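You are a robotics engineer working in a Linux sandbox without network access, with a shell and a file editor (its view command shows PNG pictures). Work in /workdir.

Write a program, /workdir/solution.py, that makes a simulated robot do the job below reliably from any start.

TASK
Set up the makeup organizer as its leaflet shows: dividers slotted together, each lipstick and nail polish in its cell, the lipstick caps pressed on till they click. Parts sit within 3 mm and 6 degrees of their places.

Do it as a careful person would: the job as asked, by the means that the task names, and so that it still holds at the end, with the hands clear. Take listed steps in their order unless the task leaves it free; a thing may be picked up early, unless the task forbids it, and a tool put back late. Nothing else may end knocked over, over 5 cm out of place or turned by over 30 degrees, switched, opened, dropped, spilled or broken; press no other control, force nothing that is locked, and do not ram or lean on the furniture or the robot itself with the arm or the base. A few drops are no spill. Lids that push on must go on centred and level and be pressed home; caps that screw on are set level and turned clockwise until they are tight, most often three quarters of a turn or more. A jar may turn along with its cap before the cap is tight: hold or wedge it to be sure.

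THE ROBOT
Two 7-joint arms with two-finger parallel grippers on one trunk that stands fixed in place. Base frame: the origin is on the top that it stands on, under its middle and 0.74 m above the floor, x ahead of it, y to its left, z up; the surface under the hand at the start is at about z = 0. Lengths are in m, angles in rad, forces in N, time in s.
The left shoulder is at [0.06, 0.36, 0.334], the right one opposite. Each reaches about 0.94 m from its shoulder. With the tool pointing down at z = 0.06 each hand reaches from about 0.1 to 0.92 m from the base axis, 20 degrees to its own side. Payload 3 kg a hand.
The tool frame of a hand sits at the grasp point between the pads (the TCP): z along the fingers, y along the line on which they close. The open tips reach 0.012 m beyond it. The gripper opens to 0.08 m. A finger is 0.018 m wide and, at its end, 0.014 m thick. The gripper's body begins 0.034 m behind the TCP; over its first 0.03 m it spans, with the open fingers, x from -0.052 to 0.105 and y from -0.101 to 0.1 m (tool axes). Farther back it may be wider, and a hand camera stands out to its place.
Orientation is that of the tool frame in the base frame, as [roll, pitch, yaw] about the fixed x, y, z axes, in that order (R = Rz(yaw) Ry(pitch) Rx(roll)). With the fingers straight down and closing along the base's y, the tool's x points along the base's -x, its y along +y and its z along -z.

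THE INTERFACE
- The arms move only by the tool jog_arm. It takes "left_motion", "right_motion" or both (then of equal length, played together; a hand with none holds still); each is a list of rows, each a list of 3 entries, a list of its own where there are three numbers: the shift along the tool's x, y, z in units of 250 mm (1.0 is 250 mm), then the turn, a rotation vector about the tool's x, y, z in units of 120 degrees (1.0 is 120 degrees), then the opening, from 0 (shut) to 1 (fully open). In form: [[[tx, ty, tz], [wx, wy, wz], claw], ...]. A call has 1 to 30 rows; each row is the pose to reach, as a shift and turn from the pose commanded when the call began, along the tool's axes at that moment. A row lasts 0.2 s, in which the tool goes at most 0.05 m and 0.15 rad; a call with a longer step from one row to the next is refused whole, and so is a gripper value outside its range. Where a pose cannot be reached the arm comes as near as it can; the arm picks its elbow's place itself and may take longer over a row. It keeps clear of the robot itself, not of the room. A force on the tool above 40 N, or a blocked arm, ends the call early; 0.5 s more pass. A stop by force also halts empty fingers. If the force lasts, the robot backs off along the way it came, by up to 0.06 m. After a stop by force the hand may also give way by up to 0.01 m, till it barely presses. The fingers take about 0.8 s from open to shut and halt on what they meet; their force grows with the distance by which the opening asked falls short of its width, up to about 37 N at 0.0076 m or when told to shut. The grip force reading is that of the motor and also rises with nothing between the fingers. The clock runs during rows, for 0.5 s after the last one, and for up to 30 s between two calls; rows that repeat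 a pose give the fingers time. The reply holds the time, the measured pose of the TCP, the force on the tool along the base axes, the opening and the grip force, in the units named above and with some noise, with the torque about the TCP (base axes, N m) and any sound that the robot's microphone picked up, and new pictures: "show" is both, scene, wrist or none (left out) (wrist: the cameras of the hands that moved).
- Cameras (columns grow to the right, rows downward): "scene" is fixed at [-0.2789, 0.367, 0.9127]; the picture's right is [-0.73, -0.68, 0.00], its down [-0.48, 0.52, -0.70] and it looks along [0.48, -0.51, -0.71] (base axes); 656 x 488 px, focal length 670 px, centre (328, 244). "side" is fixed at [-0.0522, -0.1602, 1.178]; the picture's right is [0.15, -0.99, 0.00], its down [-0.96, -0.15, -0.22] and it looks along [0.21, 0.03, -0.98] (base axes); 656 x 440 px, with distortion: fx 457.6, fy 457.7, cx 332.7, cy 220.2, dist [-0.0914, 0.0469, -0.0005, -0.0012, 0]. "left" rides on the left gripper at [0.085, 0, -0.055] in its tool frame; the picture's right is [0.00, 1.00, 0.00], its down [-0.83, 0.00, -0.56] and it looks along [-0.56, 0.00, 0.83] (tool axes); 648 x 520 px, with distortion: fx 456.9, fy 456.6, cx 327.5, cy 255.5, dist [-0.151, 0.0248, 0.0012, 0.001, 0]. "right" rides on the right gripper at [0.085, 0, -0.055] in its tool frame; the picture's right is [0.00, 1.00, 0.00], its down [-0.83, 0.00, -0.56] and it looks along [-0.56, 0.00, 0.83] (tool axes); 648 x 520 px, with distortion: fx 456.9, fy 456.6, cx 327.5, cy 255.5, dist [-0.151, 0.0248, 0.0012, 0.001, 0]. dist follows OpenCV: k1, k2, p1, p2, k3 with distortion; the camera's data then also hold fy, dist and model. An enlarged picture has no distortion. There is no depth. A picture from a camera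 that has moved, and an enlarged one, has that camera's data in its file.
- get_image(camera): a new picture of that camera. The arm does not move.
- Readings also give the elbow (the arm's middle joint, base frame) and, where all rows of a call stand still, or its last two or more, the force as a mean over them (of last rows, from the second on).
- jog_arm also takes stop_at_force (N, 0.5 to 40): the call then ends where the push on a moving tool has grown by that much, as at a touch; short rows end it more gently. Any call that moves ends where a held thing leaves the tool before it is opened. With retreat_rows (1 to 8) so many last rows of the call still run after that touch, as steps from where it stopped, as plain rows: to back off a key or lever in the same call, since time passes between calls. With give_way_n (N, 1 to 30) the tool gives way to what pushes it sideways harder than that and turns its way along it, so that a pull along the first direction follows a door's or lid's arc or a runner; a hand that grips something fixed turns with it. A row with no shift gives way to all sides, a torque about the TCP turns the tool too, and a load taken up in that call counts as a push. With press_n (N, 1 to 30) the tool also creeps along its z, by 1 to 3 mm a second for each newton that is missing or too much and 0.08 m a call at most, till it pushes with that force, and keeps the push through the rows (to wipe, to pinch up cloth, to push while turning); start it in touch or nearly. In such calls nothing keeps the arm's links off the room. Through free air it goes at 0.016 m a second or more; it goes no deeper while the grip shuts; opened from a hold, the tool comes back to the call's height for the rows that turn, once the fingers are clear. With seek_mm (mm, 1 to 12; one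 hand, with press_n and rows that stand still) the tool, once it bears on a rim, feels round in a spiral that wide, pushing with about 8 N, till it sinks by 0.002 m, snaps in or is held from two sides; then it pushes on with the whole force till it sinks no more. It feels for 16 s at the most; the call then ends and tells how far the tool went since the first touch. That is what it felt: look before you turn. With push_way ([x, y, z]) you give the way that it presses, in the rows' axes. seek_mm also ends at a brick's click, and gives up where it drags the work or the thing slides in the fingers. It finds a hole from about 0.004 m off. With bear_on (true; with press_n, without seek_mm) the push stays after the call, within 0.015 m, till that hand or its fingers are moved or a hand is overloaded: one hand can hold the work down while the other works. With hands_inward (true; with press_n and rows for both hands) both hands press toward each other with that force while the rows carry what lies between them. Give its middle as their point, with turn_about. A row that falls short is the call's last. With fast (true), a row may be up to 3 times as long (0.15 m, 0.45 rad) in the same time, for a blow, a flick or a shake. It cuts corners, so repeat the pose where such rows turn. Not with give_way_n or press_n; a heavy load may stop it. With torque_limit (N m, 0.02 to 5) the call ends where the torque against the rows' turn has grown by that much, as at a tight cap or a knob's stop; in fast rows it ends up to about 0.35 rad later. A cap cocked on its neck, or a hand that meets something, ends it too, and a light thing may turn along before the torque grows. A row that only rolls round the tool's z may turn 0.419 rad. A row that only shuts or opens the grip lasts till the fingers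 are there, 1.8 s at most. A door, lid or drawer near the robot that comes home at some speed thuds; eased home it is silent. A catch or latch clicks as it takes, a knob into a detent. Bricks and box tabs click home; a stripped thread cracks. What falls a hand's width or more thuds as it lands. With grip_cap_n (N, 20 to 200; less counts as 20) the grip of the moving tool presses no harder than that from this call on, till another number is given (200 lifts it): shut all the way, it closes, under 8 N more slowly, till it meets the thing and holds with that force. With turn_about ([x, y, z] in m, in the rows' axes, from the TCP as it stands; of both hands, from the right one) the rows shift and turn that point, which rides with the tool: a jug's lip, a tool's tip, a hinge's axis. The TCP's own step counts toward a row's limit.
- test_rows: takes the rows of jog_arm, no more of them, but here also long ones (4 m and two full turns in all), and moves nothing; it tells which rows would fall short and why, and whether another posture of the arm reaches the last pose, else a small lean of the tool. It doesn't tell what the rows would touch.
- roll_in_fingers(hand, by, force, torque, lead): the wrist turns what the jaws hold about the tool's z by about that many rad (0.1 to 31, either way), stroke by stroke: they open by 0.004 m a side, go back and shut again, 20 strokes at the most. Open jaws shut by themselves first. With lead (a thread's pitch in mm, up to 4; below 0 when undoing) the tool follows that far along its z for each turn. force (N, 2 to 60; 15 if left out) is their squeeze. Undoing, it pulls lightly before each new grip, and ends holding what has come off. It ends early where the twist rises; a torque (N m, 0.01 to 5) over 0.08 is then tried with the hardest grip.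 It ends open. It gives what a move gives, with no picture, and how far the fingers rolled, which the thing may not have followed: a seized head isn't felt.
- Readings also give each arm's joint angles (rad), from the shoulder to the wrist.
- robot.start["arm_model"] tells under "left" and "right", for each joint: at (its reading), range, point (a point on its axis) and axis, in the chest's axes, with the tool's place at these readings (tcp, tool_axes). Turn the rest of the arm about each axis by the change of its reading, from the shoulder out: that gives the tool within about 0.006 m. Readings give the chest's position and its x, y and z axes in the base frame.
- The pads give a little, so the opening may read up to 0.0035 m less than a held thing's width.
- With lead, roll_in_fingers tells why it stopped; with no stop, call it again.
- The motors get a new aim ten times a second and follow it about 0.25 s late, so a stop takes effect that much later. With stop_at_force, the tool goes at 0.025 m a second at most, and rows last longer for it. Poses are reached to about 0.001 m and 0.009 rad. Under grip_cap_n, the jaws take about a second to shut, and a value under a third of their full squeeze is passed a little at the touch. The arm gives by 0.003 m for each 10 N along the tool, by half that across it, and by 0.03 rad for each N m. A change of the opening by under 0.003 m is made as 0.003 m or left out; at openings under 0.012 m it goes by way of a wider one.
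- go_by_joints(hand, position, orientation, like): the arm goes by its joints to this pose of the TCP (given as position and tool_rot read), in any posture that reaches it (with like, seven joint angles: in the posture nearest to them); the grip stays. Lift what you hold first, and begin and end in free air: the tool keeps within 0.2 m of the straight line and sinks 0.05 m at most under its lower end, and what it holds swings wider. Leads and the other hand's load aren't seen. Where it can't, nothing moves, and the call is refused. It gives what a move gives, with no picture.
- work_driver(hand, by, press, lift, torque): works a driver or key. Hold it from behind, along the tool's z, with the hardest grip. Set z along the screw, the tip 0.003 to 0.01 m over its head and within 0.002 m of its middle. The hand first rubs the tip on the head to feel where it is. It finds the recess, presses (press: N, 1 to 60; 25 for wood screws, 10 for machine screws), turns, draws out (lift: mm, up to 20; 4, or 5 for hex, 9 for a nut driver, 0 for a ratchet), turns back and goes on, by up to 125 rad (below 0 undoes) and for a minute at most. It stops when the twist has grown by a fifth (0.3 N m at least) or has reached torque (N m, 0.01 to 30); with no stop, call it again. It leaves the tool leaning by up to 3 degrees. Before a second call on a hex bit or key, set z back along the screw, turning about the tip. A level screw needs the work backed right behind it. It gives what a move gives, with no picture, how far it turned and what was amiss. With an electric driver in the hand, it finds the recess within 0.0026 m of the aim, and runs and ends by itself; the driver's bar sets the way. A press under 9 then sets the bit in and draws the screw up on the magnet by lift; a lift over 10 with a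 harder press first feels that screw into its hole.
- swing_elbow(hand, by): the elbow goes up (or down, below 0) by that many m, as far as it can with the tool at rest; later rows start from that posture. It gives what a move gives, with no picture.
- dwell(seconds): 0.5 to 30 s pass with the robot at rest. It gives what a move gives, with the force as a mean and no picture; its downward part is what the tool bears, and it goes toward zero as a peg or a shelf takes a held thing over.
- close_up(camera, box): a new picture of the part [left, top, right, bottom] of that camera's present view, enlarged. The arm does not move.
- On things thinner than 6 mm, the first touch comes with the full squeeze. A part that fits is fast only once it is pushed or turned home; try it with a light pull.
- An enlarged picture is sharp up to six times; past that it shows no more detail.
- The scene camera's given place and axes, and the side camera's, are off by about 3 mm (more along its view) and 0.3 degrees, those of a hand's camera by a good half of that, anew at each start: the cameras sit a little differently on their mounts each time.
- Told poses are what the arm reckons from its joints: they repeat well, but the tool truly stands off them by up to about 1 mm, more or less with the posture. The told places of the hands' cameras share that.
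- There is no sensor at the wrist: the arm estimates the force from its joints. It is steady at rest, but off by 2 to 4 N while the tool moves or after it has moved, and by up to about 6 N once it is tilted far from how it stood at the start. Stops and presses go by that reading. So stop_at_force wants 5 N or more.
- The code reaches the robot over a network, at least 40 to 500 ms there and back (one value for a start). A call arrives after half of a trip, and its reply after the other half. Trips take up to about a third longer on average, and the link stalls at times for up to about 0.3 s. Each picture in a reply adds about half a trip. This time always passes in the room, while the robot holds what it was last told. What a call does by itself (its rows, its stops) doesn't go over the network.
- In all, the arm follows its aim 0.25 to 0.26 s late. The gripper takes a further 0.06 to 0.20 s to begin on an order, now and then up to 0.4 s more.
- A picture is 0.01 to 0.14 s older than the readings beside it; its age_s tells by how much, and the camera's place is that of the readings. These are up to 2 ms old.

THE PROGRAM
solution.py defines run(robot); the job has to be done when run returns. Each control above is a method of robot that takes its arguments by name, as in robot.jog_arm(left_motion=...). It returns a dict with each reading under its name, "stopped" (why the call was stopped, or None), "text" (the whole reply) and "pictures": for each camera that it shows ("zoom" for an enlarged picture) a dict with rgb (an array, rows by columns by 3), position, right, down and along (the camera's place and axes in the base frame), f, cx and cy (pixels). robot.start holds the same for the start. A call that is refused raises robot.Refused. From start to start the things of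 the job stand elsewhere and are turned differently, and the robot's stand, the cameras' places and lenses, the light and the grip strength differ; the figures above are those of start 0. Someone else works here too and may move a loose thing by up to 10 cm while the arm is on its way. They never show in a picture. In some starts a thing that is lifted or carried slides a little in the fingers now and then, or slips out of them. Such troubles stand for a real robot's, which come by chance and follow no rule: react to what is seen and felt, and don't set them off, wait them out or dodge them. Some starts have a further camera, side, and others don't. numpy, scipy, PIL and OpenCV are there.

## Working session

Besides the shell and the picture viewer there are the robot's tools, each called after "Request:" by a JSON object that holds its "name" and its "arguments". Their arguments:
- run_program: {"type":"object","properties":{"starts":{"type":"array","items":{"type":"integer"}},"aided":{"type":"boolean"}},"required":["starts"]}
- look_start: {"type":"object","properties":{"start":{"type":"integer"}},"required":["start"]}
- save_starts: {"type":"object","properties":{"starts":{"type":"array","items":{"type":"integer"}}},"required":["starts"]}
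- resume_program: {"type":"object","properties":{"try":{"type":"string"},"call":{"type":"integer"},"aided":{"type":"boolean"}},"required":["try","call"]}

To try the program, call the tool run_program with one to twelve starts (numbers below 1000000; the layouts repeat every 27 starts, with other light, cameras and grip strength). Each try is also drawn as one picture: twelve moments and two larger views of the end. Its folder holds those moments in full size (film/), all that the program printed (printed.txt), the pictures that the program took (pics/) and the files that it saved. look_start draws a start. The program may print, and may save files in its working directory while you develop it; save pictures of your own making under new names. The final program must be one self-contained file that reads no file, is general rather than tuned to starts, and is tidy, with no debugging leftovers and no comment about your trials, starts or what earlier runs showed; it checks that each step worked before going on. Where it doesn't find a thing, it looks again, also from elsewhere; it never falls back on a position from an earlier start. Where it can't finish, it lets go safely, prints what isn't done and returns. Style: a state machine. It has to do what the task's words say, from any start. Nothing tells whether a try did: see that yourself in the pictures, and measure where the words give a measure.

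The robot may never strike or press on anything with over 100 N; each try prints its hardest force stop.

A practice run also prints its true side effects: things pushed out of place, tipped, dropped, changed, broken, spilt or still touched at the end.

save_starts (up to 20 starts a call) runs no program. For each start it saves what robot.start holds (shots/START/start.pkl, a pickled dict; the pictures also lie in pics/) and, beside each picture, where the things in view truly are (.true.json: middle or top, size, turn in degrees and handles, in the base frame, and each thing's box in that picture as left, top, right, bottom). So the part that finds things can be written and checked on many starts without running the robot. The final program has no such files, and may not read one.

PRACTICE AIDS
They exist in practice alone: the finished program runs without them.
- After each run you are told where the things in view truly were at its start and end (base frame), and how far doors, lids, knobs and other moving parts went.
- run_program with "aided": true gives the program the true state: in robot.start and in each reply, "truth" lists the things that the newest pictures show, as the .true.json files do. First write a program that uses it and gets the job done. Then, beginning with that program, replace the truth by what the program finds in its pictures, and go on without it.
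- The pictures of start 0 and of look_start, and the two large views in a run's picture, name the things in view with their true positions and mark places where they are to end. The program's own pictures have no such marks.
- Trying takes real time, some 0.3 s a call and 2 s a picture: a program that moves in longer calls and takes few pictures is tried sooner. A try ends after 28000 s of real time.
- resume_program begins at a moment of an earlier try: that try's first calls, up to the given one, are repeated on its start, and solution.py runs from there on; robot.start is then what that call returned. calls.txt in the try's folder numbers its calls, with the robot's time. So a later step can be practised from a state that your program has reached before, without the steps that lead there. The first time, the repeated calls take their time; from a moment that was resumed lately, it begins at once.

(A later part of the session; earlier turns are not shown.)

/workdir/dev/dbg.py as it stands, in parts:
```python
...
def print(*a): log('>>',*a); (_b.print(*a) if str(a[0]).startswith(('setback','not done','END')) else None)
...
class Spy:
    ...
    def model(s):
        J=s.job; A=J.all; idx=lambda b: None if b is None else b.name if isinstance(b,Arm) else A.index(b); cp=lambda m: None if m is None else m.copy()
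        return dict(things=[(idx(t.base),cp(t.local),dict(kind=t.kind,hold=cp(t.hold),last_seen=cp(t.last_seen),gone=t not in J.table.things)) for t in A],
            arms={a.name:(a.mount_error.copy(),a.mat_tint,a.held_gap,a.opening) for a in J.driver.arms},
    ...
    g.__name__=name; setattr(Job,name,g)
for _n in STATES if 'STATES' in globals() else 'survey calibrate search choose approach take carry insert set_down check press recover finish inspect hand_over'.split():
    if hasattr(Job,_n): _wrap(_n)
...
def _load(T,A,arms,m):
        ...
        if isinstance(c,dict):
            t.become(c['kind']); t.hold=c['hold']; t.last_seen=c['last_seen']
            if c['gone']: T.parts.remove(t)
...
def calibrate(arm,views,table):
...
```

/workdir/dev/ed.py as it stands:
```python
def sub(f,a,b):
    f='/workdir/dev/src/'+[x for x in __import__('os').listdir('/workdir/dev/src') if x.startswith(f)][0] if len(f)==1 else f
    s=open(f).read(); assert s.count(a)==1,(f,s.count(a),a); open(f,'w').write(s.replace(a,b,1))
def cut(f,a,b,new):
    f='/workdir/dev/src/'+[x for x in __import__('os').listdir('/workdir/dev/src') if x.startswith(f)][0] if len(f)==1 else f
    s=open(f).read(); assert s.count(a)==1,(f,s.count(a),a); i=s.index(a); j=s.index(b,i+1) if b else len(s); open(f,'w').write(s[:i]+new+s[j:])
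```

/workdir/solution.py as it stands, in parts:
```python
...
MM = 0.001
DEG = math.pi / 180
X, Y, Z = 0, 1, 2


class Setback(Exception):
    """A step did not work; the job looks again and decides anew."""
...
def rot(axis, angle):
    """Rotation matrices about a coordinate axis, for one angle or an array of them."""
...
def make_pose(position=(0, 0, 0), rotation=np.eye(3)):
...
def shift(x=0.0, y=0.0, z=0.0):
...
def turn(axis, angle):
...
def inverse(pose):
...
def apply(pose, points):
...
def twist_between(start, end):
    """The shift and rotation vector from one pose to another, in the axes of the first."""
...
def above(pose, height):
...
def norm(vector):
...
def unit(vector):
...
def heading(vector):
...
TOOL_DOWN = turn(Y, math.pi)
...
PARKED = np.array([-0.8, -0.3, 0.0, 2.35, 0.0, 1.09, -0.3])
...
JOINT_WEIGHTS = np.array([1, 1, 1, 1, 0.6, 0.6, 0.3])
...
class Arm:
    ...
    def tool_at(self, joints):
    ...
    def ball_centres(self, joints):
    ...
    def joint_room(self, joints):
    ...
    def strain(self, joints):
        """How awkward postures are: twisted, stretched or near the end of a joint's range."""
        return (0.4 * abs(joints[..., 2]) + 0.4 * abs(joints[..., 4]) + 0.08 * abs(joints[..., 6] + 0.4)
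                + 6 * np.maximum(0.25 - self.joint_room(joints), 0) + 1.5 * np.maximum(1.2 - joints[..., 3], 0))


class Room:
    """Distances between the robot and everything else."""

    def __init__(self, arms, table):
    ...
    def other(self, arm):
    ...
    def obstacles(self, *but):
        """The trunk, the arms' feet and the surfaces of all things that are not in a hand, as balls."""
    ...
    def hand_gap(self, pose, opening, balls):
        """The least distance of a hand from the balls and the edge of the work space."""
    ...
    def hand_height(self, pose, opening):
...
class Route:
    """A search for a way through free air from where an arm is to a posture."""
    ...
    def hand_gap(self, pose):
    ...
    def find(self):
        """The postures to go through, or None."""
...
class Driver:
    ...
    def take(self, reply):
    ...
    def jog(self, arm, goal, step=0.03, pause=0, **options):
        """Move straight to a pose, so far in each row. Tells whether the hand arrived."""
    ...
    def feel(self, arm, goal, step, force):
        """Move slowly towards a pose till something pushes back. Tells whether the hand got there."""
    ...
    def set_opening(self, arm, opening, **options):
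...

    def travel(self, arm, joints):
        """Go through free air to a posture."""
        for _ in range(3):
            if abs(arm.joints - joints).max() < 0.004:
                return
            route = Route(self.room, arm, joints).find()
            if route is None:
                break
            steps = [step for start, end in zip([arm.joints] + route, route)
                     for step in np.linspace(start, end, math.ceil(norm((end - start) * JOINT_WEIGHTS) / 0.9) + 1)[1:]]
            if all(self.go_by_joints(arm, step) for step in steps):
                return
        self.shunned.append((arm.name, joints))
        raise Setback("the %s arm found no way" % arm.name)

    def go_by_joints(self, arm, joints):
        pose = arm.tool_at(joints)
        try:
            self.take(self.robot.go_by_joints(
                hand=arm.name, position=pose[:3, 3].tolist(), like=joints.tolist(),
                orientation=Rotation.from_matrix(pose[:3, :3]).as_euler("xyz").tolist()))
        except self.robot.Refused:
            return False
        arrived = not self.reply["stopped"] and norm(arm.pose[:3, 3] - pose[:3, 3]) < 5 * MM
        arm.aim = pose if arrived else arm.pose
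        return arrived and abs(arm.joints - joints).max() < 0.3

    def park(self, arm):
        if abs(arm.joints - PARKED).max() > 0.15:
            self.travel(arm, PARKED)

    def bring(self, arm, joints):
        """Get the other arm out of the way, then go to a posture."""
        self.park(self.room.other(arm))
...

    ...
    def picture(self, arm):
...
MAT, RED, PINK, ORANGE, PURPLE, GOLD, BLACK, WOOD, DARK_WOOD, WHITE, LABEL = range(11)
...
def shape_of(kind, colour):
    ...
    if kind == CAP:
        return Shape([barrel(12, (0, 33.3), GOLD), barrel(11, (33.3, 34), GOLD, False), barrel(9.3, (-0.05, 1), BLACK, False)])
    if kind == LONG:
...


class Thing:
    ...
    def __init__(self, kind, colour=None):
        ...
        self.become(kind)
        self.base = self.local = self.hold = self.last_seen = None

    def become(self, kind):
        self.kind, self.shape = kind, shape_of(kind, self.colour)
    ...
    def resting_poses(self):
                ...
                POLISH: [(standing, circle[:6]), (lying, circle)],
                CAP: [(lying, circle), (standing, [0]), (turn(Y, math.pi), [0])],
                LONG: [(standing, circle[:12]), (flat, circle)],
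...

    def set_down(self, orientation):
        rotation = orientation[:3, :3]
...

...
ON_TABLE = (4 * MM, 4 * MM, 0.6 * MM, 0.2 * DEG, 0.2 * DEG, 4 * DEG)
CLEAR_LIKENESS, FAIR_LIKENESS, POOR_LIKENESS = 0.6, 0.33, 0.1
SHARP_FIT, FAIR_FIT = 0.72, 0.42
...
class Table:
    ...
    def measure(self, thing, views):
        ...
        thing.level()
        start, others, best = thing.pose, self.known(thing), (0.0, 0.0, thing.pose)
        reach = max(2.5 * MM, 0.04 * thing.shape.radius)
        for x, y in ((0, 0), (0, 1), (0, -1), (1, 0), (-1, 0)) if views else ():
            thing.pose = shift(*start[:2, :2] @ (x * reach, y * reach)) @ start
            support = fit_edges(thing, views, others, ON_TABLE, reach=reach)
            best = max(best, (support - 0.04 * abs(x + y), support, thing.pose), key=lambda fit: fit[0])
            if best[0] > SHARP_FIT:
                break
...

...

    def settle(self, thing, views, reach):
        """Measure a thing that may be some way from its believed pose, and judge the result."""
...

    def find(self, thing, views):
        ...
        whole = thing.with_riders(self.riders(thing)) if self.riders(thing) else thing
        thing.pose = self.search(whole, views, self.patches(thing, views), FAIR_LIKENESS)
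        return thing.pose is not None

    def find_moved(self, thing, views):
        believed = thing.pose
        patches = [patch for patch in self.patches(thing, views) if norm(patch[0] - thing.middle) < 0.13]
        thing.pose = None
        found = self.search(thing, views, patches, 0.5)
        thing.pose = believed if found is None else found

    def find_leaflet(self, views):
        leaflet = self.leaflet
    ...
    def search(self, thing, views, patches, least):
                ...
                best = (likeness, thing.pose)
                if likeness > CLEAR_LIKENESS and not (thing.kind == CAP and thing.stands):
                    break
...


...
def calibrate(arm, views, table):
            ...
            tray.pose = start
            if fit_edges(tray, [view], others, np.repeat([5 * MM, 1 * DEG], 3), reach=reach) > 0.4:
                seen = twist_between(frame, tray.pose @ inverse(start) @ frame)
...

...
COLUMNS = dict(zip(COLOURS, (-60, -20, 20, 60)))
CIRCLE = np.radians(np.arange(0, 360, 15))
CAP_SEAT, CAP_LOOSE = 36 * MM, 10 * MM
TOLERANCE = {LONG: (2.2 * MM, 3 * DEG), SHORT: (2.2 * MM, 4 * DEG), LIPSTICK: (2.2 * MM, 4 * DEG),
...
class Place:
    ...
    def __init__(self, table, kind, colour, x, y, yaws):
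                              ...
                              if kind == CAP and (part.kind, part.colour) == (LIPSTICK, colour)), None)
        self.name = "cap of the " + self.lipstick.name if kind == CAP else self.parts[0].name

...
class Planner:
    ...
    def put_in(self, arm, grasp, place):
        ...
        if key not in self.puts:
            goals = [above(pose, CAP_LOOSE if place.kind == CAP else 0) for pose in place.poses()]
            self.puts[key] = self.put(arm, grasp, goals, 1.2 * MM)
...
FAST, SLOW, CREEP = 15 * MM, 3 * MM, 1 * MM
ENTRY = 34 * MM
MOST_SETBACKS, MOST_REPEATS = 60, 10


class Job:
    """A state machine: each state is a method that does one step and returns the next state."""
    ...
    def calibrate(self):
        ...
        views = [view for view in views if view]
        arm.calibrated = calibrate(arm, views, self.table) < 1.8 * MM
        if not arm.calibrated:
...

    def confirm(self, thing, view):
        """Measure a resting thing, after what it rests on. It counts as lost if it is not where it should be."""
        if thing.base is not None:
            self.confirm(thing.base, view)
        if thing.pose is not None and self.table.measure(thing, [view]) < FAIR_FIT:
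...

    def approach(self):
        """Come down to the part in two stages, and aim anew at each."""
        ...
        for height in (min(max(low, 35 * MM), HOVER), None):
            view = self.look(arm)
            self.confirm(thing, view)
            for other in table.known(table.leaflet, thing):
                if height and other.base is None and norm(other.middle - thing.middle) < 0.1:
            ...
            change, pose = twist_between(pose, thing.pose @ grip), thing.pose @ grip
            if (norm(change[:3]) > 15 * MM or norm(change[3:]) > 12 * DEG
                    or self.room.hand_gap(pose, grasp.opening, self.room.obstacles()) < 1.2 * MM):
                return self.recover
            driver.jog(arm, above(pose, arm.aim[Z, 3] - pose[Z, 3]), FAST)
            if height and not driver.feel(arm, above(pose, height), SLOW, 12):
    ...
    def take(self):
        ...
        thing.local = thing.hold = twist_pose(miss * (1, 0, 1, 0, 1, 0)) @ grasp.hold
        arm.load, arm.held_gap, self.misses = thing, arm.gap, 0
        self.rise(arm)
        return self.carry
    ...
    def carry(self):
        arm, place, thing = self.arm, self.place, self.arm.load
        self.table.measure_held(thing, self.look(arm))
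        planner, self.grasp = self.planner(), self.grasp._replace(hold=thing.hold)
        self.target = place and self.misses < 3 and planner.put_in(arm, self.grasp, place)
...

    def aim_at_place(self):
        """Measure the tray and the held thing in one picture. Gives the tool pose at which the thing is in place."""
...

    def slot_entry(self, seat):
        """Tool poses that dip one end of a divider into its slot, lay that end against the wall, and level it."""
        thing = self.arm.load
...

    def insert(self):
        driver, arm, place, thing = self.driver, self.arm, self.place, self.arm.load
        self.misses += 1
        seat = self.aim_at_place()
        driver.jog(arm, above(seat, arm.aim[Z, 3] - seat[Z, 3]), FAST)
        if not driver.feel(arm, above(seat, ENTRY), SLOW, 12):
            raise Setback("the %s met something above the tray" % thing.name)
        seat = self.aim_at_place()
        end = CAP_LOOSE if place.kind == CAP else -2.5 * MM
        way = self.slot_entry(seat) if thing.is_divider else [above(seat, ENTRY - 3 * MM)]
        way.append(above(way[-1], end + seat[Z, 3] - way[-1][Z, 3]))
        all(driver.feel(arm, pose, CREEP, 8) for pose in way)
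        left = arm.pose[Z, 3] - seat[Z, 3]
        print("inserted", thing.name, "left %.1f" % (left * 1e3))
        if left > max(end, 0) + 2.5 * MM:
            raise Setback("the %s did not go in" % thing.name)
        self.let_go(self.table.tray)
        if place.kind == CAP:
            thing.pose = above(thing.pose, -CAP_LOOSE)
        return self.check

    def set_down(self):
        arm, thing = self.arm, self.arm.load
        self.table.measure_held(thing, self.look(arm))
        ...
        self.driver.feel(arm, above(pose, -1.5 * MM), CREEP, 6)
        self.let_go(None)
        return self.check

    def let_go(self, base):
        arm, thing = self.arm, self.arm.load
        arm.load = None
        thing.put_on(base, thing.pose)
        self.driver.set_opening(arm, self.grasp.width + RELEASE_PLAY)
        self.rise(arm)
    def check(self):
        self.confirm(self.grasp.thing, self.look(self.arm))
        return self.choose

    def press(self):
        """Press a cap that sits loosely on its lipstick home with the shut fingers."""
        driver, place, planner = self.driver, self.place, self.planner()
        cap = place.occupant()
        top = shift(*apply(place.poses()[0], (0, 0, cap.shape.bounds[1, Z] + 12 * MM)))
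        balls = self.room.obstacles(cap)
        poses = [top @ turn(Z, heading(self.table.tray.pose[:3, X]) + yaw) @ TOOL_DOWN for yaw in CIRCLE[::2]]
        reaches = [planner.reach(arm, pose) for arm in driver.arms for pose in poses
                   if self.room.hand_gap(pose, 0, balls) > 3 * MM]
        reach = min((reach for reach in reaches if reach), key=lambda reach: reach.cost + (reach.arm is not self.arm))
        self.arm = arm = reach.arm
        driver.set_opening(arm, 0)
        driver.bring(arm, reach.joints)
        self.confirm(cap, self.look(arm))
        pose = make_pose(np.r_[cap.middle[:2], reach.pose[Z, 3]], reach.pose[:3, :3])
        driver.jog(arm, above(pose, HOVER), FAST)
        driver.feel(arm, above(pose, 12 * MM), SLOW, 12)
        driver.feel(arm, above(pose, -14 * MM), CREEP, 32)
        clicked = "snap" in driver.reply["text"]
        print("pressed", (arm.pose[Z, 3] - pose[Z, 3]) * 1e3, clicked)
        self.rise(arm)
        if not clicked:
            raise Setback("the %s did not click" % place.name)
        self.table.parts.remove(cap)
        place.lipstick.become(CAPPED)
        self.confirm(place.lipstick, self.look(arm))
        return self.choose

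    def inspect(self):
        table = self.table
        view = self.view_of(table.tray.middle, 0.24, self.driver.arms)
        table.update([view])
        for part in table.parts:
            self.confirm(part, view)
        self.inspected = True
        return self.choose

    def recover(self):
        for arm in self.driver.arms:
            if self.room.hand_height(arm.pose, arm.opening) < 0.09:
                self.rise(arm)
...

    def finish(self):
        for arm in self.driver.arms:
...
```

View /workdir/tmp/m.png

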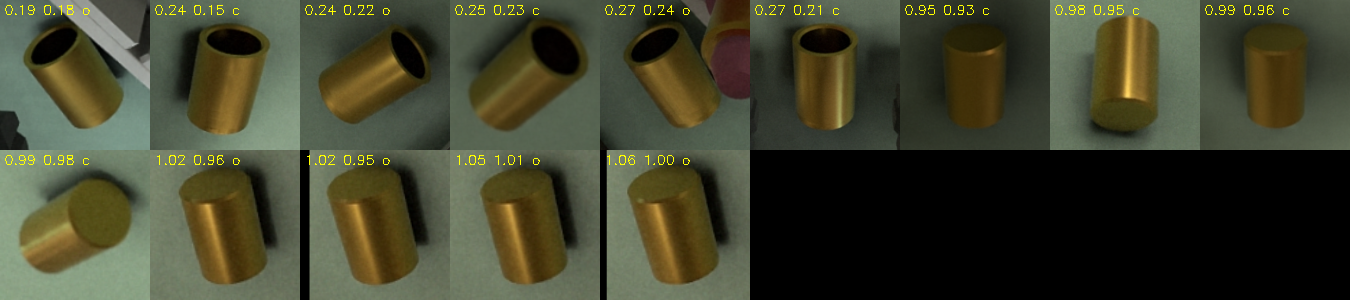

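```bash
cd /workdir/dev; cat > /tmp/e.py <<'E'
from ed import *
# arms
sub('b','''        return (0.4 * abs(joints[..., 2]) + 0.4 * abs(joints[..., 4]) + 0.08 * abs(joints[..., 6] + 0.4)
                + 6 * np.maximum(0.25 - self.joint_room(joints), 0) + 1.5 * np.maximum(1.2 - joints[..., 3], 0))''',
'''        return (0.4 * abs(joints[..., 2]) + 0.4 * abs(joints[..., 4]) + 0.08 * abs(joints[..., 6] + 0.4)
                + 6 * np.maximum(0.25 - self.joint_room(joints), 0) + 1.5 * np.maximum(1.2 - joints[..., 3], 0)
                + 2 * np.maximum(0.35 - joints[..., 5], 0))

    def is_near(self, joints, distance):
        """Whether all links are within a distance of where they are in a posture."""
        return norm(self.ball_centres(joints) - self.ball_centres(self.joints)).max() < distance''')
cut('c','    def travel(self','    def bring(self','''    def travel(self, arm, joints):
        """Go through free air to a posture."""
        for _ in range(4):
            if arm.is_near(joints, 2 * MM):
                return
            route = Route(self.room, arm, joints).find()
            if route is None:
                break
            steps = [step for start, end in zip([arm.joints] + route, route)
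                     for step in np.linspace(start, end, math.ceil(norm((end - start) * JOINT_WEIGHTS) / 0.9) + 1)[1:]]
            if all(self.go_by_joints(arm, step) for step in steps):
                return
        self.shunned.append((arm.name, joints))
        raise Setback("the %s arm found no way" % arm.name)

    def go_by_joints(self, arm, joints):
        """Go to a nearby posture; where the robot will not, lead the tool the same way. Tells whether it is there."""
        pose = arm.tool_at(joints)
        try:
            self.take(self.robot.go_by_joints(
                hand=arm.name, position=pose[:3, 3].tolist(), like=joints.tolist(),
                orientation=Rotation.from_matrix(pose[:3, :3]).as_euler("xyz").tolist()))
            arrived = not self.reply["stopped"] and norm(arm.pose[:3, 3] - pose[:3, 3]) < 5 * MM
            arm.aim = pose if arrived else arm.pose
        except self.robot.Refused:
            arrived = all(self.jog(arm, between) for between in arm.tool_at(np.linspace(arm.joints, joints, 4)[1:]))
        return arrived and arm.is_near(joints, 0.06)

    def park(self, arm):
        if not arm.is_near(PARKED, 0.06):
            self.travel(arm, PARKED)

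''')
# things
sub('d','''        self.base = self.local = self.hold = self.last_seen = None
''','''        self.base = self.local = self.hold = self.last_seen = None
        self.mouth_known = False
''')
sub('d','''                CAP: [(lying, circle), (standing, [0]), (turn(Y, math.pi), [0])],''','''                CAP: [(lying, circle[:12]), (standing, [0])],''')
sub('d','''        return Shape([barrel(12, (0, 33.3), GOLD), barrel(11, (33.3, 34), GOLD, False), barrel(9.3, (-0.05, 1), BLACK, False)])''',
'''        return Shape([barrel(12, (0, 33.3), GOLD), barrel(11, (33.3, 34), GOLD, False)])''')
# finding
sub('f','''        start, others, best = thing.pose, self.known(thing), (0.0, 0.0, thing.pose)
        reach = max(2.5 * MM, 0.04 * thing.shape.radius)
        for x, y in ((0, 0), (0, 1), (0, -1), (1, 0), (-1, 0)) if views else ():
            thing.pose = shift(*start[:2, :2] @ (x * reach, y * reach)) @ start
''','''        start, others, best = thing.pose, self.known(thing), (0.0, 0.0, thing.pose)
        if thing.is_divider and thing.base is self.tray:
            return fit_edges(thing, views, others, IN_SLOT, reach=1 * MM) if views else 0.0
        reach = max(2.5 * MM, 0.04 * thing.shape.radius)
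        for x, y in ((0, 0), (0, 1), (0, -1), (1, 0), (-1, 0)) if views else ():
            thing.pose = shift(*rot(Z, heading(start[:3, X])) @ (x * reach, y * reach, 0)) @ start
''')
sub('f','''CLEAR_LIKENESS, FAIR''','''IN_SLOT = (0.3 * MM, 0.3 * MM, 0.6 * MM, 0.4 * DEG, 0.4 * DEG, 0.2 * DEG)
CLEAR_LIKENESS, FAIR''')
sub('f','''    def settle(self, thing, views, reach):''','''    def find_mouth(self, cap, view):
        """Turn a cap's pose the right way round: its open end is a dark disc in a bright ring."""
        length = cap.shape.bounds[1, Z]
        facing = unit(view.eye - cap.middle) @ cap.pose[:3, Z]
        rings = apply(cap.pose @ shift(z=length * (facing > 0)),
                      np.multiply.outer((2 * MM, 4 * MM, 6 * MM, 10.3 * MM), rot(Z, CIRCLE)[..., X]))
        ways = rings[-1] - view.eye
        in_sight = view.shows(rings[-1]) & (cast_all(self.known(cap), view.eye, unit(ways))[0] > norm(ways) - 3 * MM)
        if abs(facing) > 0.35 and in_sight.mean() > 0.8:
            light = sample(view.tones, view.project(rings))[..., 0] ** 2
            if (np.median(light[:-1]) < 0.62 * np.median(light[-1])) == (facing > 0):
                cap.pose = cap.pose @ shift(z=length) @ turn(Y, math.pi)
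            cap.mouth_known = True

    def find_front(self, views):
        """Turn the tray's pose the right way round, by its label and its slots."""
        tray, others, fits = self.tray, self.known(self.tray), []
        for pose in tray.spun((0, 180)):
            fits.append([0, pose])
            for view in views:
                tray.pose = pose
                fits[-1][0] += fit_edges(tray, [view], others, UNCALIBRATED, reach=5 * MM)
        tray.pose = max(fits, key=lambda fit: fit[0])[1]

    def settle(self, thing, views, reach):''')
sub('f','''CLEAR_LIKENESS, FAIR''','''UNCALIBRATED = np.repeat([5 * MM, 1 * DEG], 3)
CLEAR_LIKENESS, FAIR''')
sub('f','''np.repeat([5 * MM, 1 * DEG], 3), reach=reach) > 0.4''','''UNCALIBRATED, reach=reach) > 0.4''')
sub('f','''        thing.pose = self.search(whole, views, self.patches(thing, views), FAIR_LIKENESS)
        return thing.pose is not None
''','''        thing.pose = self.search(whole, views, self.patches(thing, views), FAIR_LIKENESS)
        if thing is self.tray and thing.pose is not None and thing.last_seen is not None:
            thing.pose = max(thing.spun((0, 180)), key=lambda pose: pose[:3, X] @ thing.last_seen[:3, X])
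        thing.mouth_known = False
        return thing.pose is not None
''')
sub('f','''        thing.pose = believed if found is None else found
''','''        thing.pose = believed if found is None else found
        thing.mouth_known &= found is None
''')
sub('f','''                if likeness > CLEAR_LIKENESS and not (thing.kind == CAP and thing.stands):''','''                if likeness > CLEAR_LIKENESS:''')
sub('g','''CIRCLE = np.radians(np.arange(0, 360, 15))
''','')
sub('a','''X, Y, Z = 0, 1, 2
''','''X, Y, Z = 0, 1, 2
CIRCLE = np.radians(np.arange(0, 360, 15))
''')
# job
sub('h','''        arm.calibrated = calibrate(arm, views, self.table) < 1.8 * MM''','''        self.table.find_front(views)
        arm.calibrated = calibrate(arm, views, self.table) < 1.8 * MM''')
cut('h','    def confirm(self','    def approach(self','''    def examine(self):
        """Look at one end of a cap, to learn which is the open one."""
        cap = self.unexamined_caps()[0]
        view = self.view_of(cap.middle, 0.19, self.driver.arms, (-4, 6, -14),
                            heading(cap.pose[:3, Z]) + np.radians([0, 180, 25, -25, 155, -155]))
        if view:
            self.table.update([view])
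            self.confirm(cap, [view])
            self.table.find_mouth(cap, view)
        if not cap.mouth_known:
            if view:
                self.driver.shunned.append((view.arm.name, view.arm.joints))
            raise Setback("the end of a cap could not be seen")
        return self.choose

    def unexamined_caps(self):
        return [part for part in self.table.parts if part.kind == CAP and not part.mouth_known]

    def confirm(self, thing, views):
        """Measure a resting thing, after what it rests on. It counts as lost if it is not where it should be."""
        table = self.table
        if thing.base is not None:
            self.confirm(thing.base, views)
        if (thing.pose is not None and table.measure(thing, views) < FAIR_FIT
                and table.settle(thing, views, 6 * MM)[0] < FAIR_LIKENESS):
            thing.lose()
        if thing.pose is None:
            raise Setback("the %s is not where it was" % thing.name)

    # ---- one part

    def choose(self):
        table = self.table
        if table.lost():
            return self.search
        if not all(arm.calibrated for arm in self.driver.arms):
            return self.calibrate
        self.place = place = next((place for place in self.places if not place.is_done()), None)
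        if self.arm and self.arm.load:
            self.place = place if place and self.arm.load in place.parts else None
            return self.carry
        for self.place in self.places:
            if self.place.kind == CAP and self.place.occupant():
                return self.press
        self.place, placed = place, [other.occupant() for other in self.places]
        if not self.inspected and (place is None or any(part not in placed for part in table.riders(table.tray))):
            return self.inspect
        if place is None:
            return self.finish
        if place.kind == CAP and self.unexamined_caps():
            return self.examine
        things = [part for part in place.parts if part in table.parts and part not in placed]
        planner = self.planner()
        pick = planner.direct_pick(things, place) or planner.relay_pick(things, place)
        if pick is None:
            pick, self.place = planner.clearing_pick(things), None
        if pick is None:
            raise Setback("no way to take the " + things[0].name)
        self.arm, self.grasp, self.target = pick.reach.arm, pick.grasp, pick.reach
        return self.approach

''')
sub('h','''            view = self.look(arm)
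            self.confirm(thing, view)
''','''            view = self.look(arm)
            self.confirm(thing, [view])
''')
sub('h','''            if (norm(change[:3]) > 15 * MM or norm(change[3:]) > 12 * DEG
                    or self.room.hand_gap(pose, grasp.opening, self.room.obstacles()) < 1.2 * MM):
                return self.recover
''','''            if (is_large(change) or (thing.kind == CAP and self.place and not thing.mouth_known)
                    or self.room.hand_gap(pose, grasp.opening, self.room.obstacles()) < 1.2 * MM):
                raise Setback("things near the %s have moved" % thing.name)
''')
sub('h','''class Job:''','''def is_large(change):
    return norm(change[:3]) > 15 * MM or norm(change[3:]) > 12 * DEG


class Job:''')
sub('h','''        arm.load, arm.held_gap, self.misses = thing, arm.gap, 0
''','''        arm.load, arm.held_gap, self.misses, self.inspected = thing, arm.gap, 0, False
''')
sub('h','''        self.table.measure_held(thing, self.look(arm))
        planner, self.grasp''','''        self.table.measure_held(thing, self.driver.picture(arm))
        planner, self.grasp''')
cut('h','    def aim_at_place(self','    def slot_entry','''    def aim_at_place(self, views):
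        """Measure the tray and the held thing in one more picture. Gives the tool pose at which it is in place."""
        place, thing = self.place, self.arm.load
        views.append(self.look(self.arm))
        self.table.measure_held(thing, views[-1])
        self.confirm(place.lipstick or self.table.tray, views)
        goal = min(place.poses(), key=lambda pose: norm(twist_between(pose, thing.pose)[3:]))
        if thing.is_round:
            goal = goal @ turn(Z, twist_between(goal, thing.pose)[5])
        seat = goal @ inverse(thing.local)
        if is_large(twist_between(self.target.pose, above(seat, place.release_height))):
            raise Setback("the place of the %s has moved" % thing.name)
        return seat

''')
sub('h','''"""Tool poses that dip one end of a divider into its slot, lay that end against the wall, and level it."""''','''"""Tool poses that dip one end of the long divider into its slot, lay it against the wall, and level it."""''')
cut('h','    def insert(self','    def set_down(self','''    def insert(self):
        driver, arm, place, thing, views = self.driver, self.arm, self.place, self.arm.load, []
        seat = self.aim_at_place(views)
        driver.jog(arm, above(seat, arm.aim[Z, 3] - seat[Z, 3]), FAST)
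        self.misses += 1
        if not driver.feel(arm, above(seat, ENTRY), SLOW, 12):
            raise Setback("the %s met something above the tray" % thing.name)
        seat = self.aim_at_place(views)
        way = self.slot_entry(seat) if thing.kind == LONG else [above(seat, ENTRY - 2 * MM)]
        way.append(above(way[-1], (place.release_height or -2.5 * MM) + seat[Z, 3] - way[-1][Z, 3]))
        all(driver.feel(arm, pose, CREEP, 8) for pose in way)
        if thing.is_divider and 1 * MM < arm.pose[Z, 3] - seat[Z, 3] < 12 * MM:
            driver.feel(arm, above(arm.aim, seat[Z, 3] - 5 * MM - arm.aim[Z, 3]), CREEP, 22)
        self.table.measure_held(thing, driver.picture(arm))
        goal = min(place.poses(), key=lambda pose: norm(twist_between(pose, thing.pose)[3:]))
        left = thing.middle[Z] - apply(goal, thing.shape.middle)[Z]
        print("inserted", thing.name, "left %.1f" % (left * 1e3))
        if left > place.release_height + 2.5 * MM or place.miss(thing)[1] > TOLERANCE[place.kind][1]:
            raise Setback("the %s did not go in" % thing.name)
        self.let_go(self.table.tray, goal if thing.is_divider or place.kind == CAP else thing.pose)
        return self.check

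''')
sub('h','''        self.let_go(None)
''','''        self.let_go(None, thing.pose)
''')
sub('h','''    def let_go(self, base):
        arm, thing = self.arm, self.arm.load
        arm.load = None
        thing.put_on(base, thing.pose)
''','''    def let_go(self, base, pose):
        arm = self.arm
        arm.load.put_on(base, pose)
        arm.load = None
''')
sub('h','''        self.confirm(self.grasp.thing, self.look(self.arm))''','''        self.confirm(self.grasp.thing, [self.look(self.arm)])''')
cut('h','    def press(self','    def finish(self','''    def press(self):
        """Press a cap that sits loosely on its lipstick home with the shut fingers."""
        driver, place, planner = self.driver, self.place, self.planner()
        cap = place.occupant()
        top = shift(*apply(place.poses()[0], (0, 0, cap.shape.bounds[1, Z] + FINGER_TIP)))
        balls = self.room.obstacles(cap)
        poses = [top @ turn(Z, heading(self.table.tray.pose[:3, X]) + yaw) @ TOOL_DOWN for yaw in CIRCLE[::2]]
        reaches = [planner.reach(arm, pose) for arm in driver.arms for pose in poses
                   if self.room.hand_gap(pose, 0, balls) > 3 * MM]
        if not any(reaches):
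            raise Setback("no way to press the " + place.name)
        reach = min(filter(None, reaches), key=lambda reach: reach.cost + (reach.arm is not self.arm))
        self.arm, self.inspected = arm, _ = reach.arm, False
        driver.set_opening(arm, 0)
        driver.bring(arm, reach.joints)
        self.confirm(cap, [self.look(arm)])
        pose = make_pose(np.r_[cap.middle[:2], reach.pose[Z, 3]], reach.pose[:3, :3])
        if is_large(twist_between(reach.pose, pose)):
            raise Setback("the %s has moved" % place.name)
        driver.jog(arm, above(pose, HOVER), FAST)
        if driver.feel(arm, above(pose, 14 * MM), SLOW, 12):
            driver.feel(arm, above(pose, -14 * MM), CREEP, 32)
        clicked = "snap" in driver.reply["text"]
        print("pressed", (arm.pose[Z, 3] - pose[Z, 3]) * 1e3, clicked)
        self.rise(arm)
        if not clicked:
            raise Setback("the %s did not click" % place.name)
        self.table.parts.remove(cap)
        place.lipstick.become(CAPPED)
        self.confirm(place.lipstick, [self.look(arm)])
        return self.choose

    def inspect(self):
        """Measure all that is in the tray, from above and from two sides."""
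        table = self.table
        views = [self.view_of(table.tray.middle, 0.22, self.driver.arms, (16, 26, 34),
                              heading(table.tray.pose[:3, X]) + side + np.radians([0, -25, 25, -50, 50]))
                 for side in (math.pi / 2, -math.pi / 2)]
        views = [view for view in views if view]
        if not views:
            raise Setback("the tray could not be seen")
        table.update(views[-1:])
        self.confirm(table.tray, views)
        for part in table.riders(table.tray):
            self.confirm(part, views, with_base=False)
        self.inspected = True
        return self.choose

    def recover(self):
        for arm in self.driver.arms:
            if self.room.hand_height(arm.pose, arm.opening) < 0.09:
                self.rise(arm)
        return self.choose

''')
sub('h','''        self.arm, self.inspected = arm, _ = reach.arm, False
''','''        arm = self.arm = reach.arm
        self.inspected = False
''')
sub('h','''    def confirm(self, thing, views):''','''    def confirm(self, thing, views, with_base=True):''')
sub('h','''        if thing.base is not None:
            self.confirm(thing.base, views)''','''        if with_base and thing.base is not None:
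            self.confirm(thing.base, views)''')
sub('h','''ENTRY = 34 * MM
''','''ENTRY, FINGER_TIP = 34 * MM, 12 * MM
''')
sub('g','''        self.name = "cap of the "''','''        self.release_height = CAP_LOOSE if kind == CAP else 0
        self.name = "cap of the "''')
sub('g','''above(pose, CAP_LOOSE if place.kind == CAP else 0)''','''above(pose, place.release_height)''')
sub('dbg.py','''dict(kind=t.kind,hold''','''dict(mouth=t.mouth_known,kind=t.kind,hold''')
sub('dbg.py','''t.become(c['kind']);''','''t.become(c['kind']); t.mouth_known=c.get('mouth',False);''')
sub('dbg.py','''inspect hand_over''','''inspect examine hand_over''')
sub('dbg.py','''LIMIT=6''','''LIMIT=8''')
E
PYTHONPATH=. python3 /tmp/e.py && ./build.sh src/*.py dbg.py && python3 -m pyflakes /workdir/solution.py 2>&1 | head; cat build.sh
```

```text
python3.13: No module named pyflakes
#!/bin/bash
# build.sh files...
cd /workdir/dev; cat "$@" > ../solution.py; python3 -m py_compile ../solution.py
```

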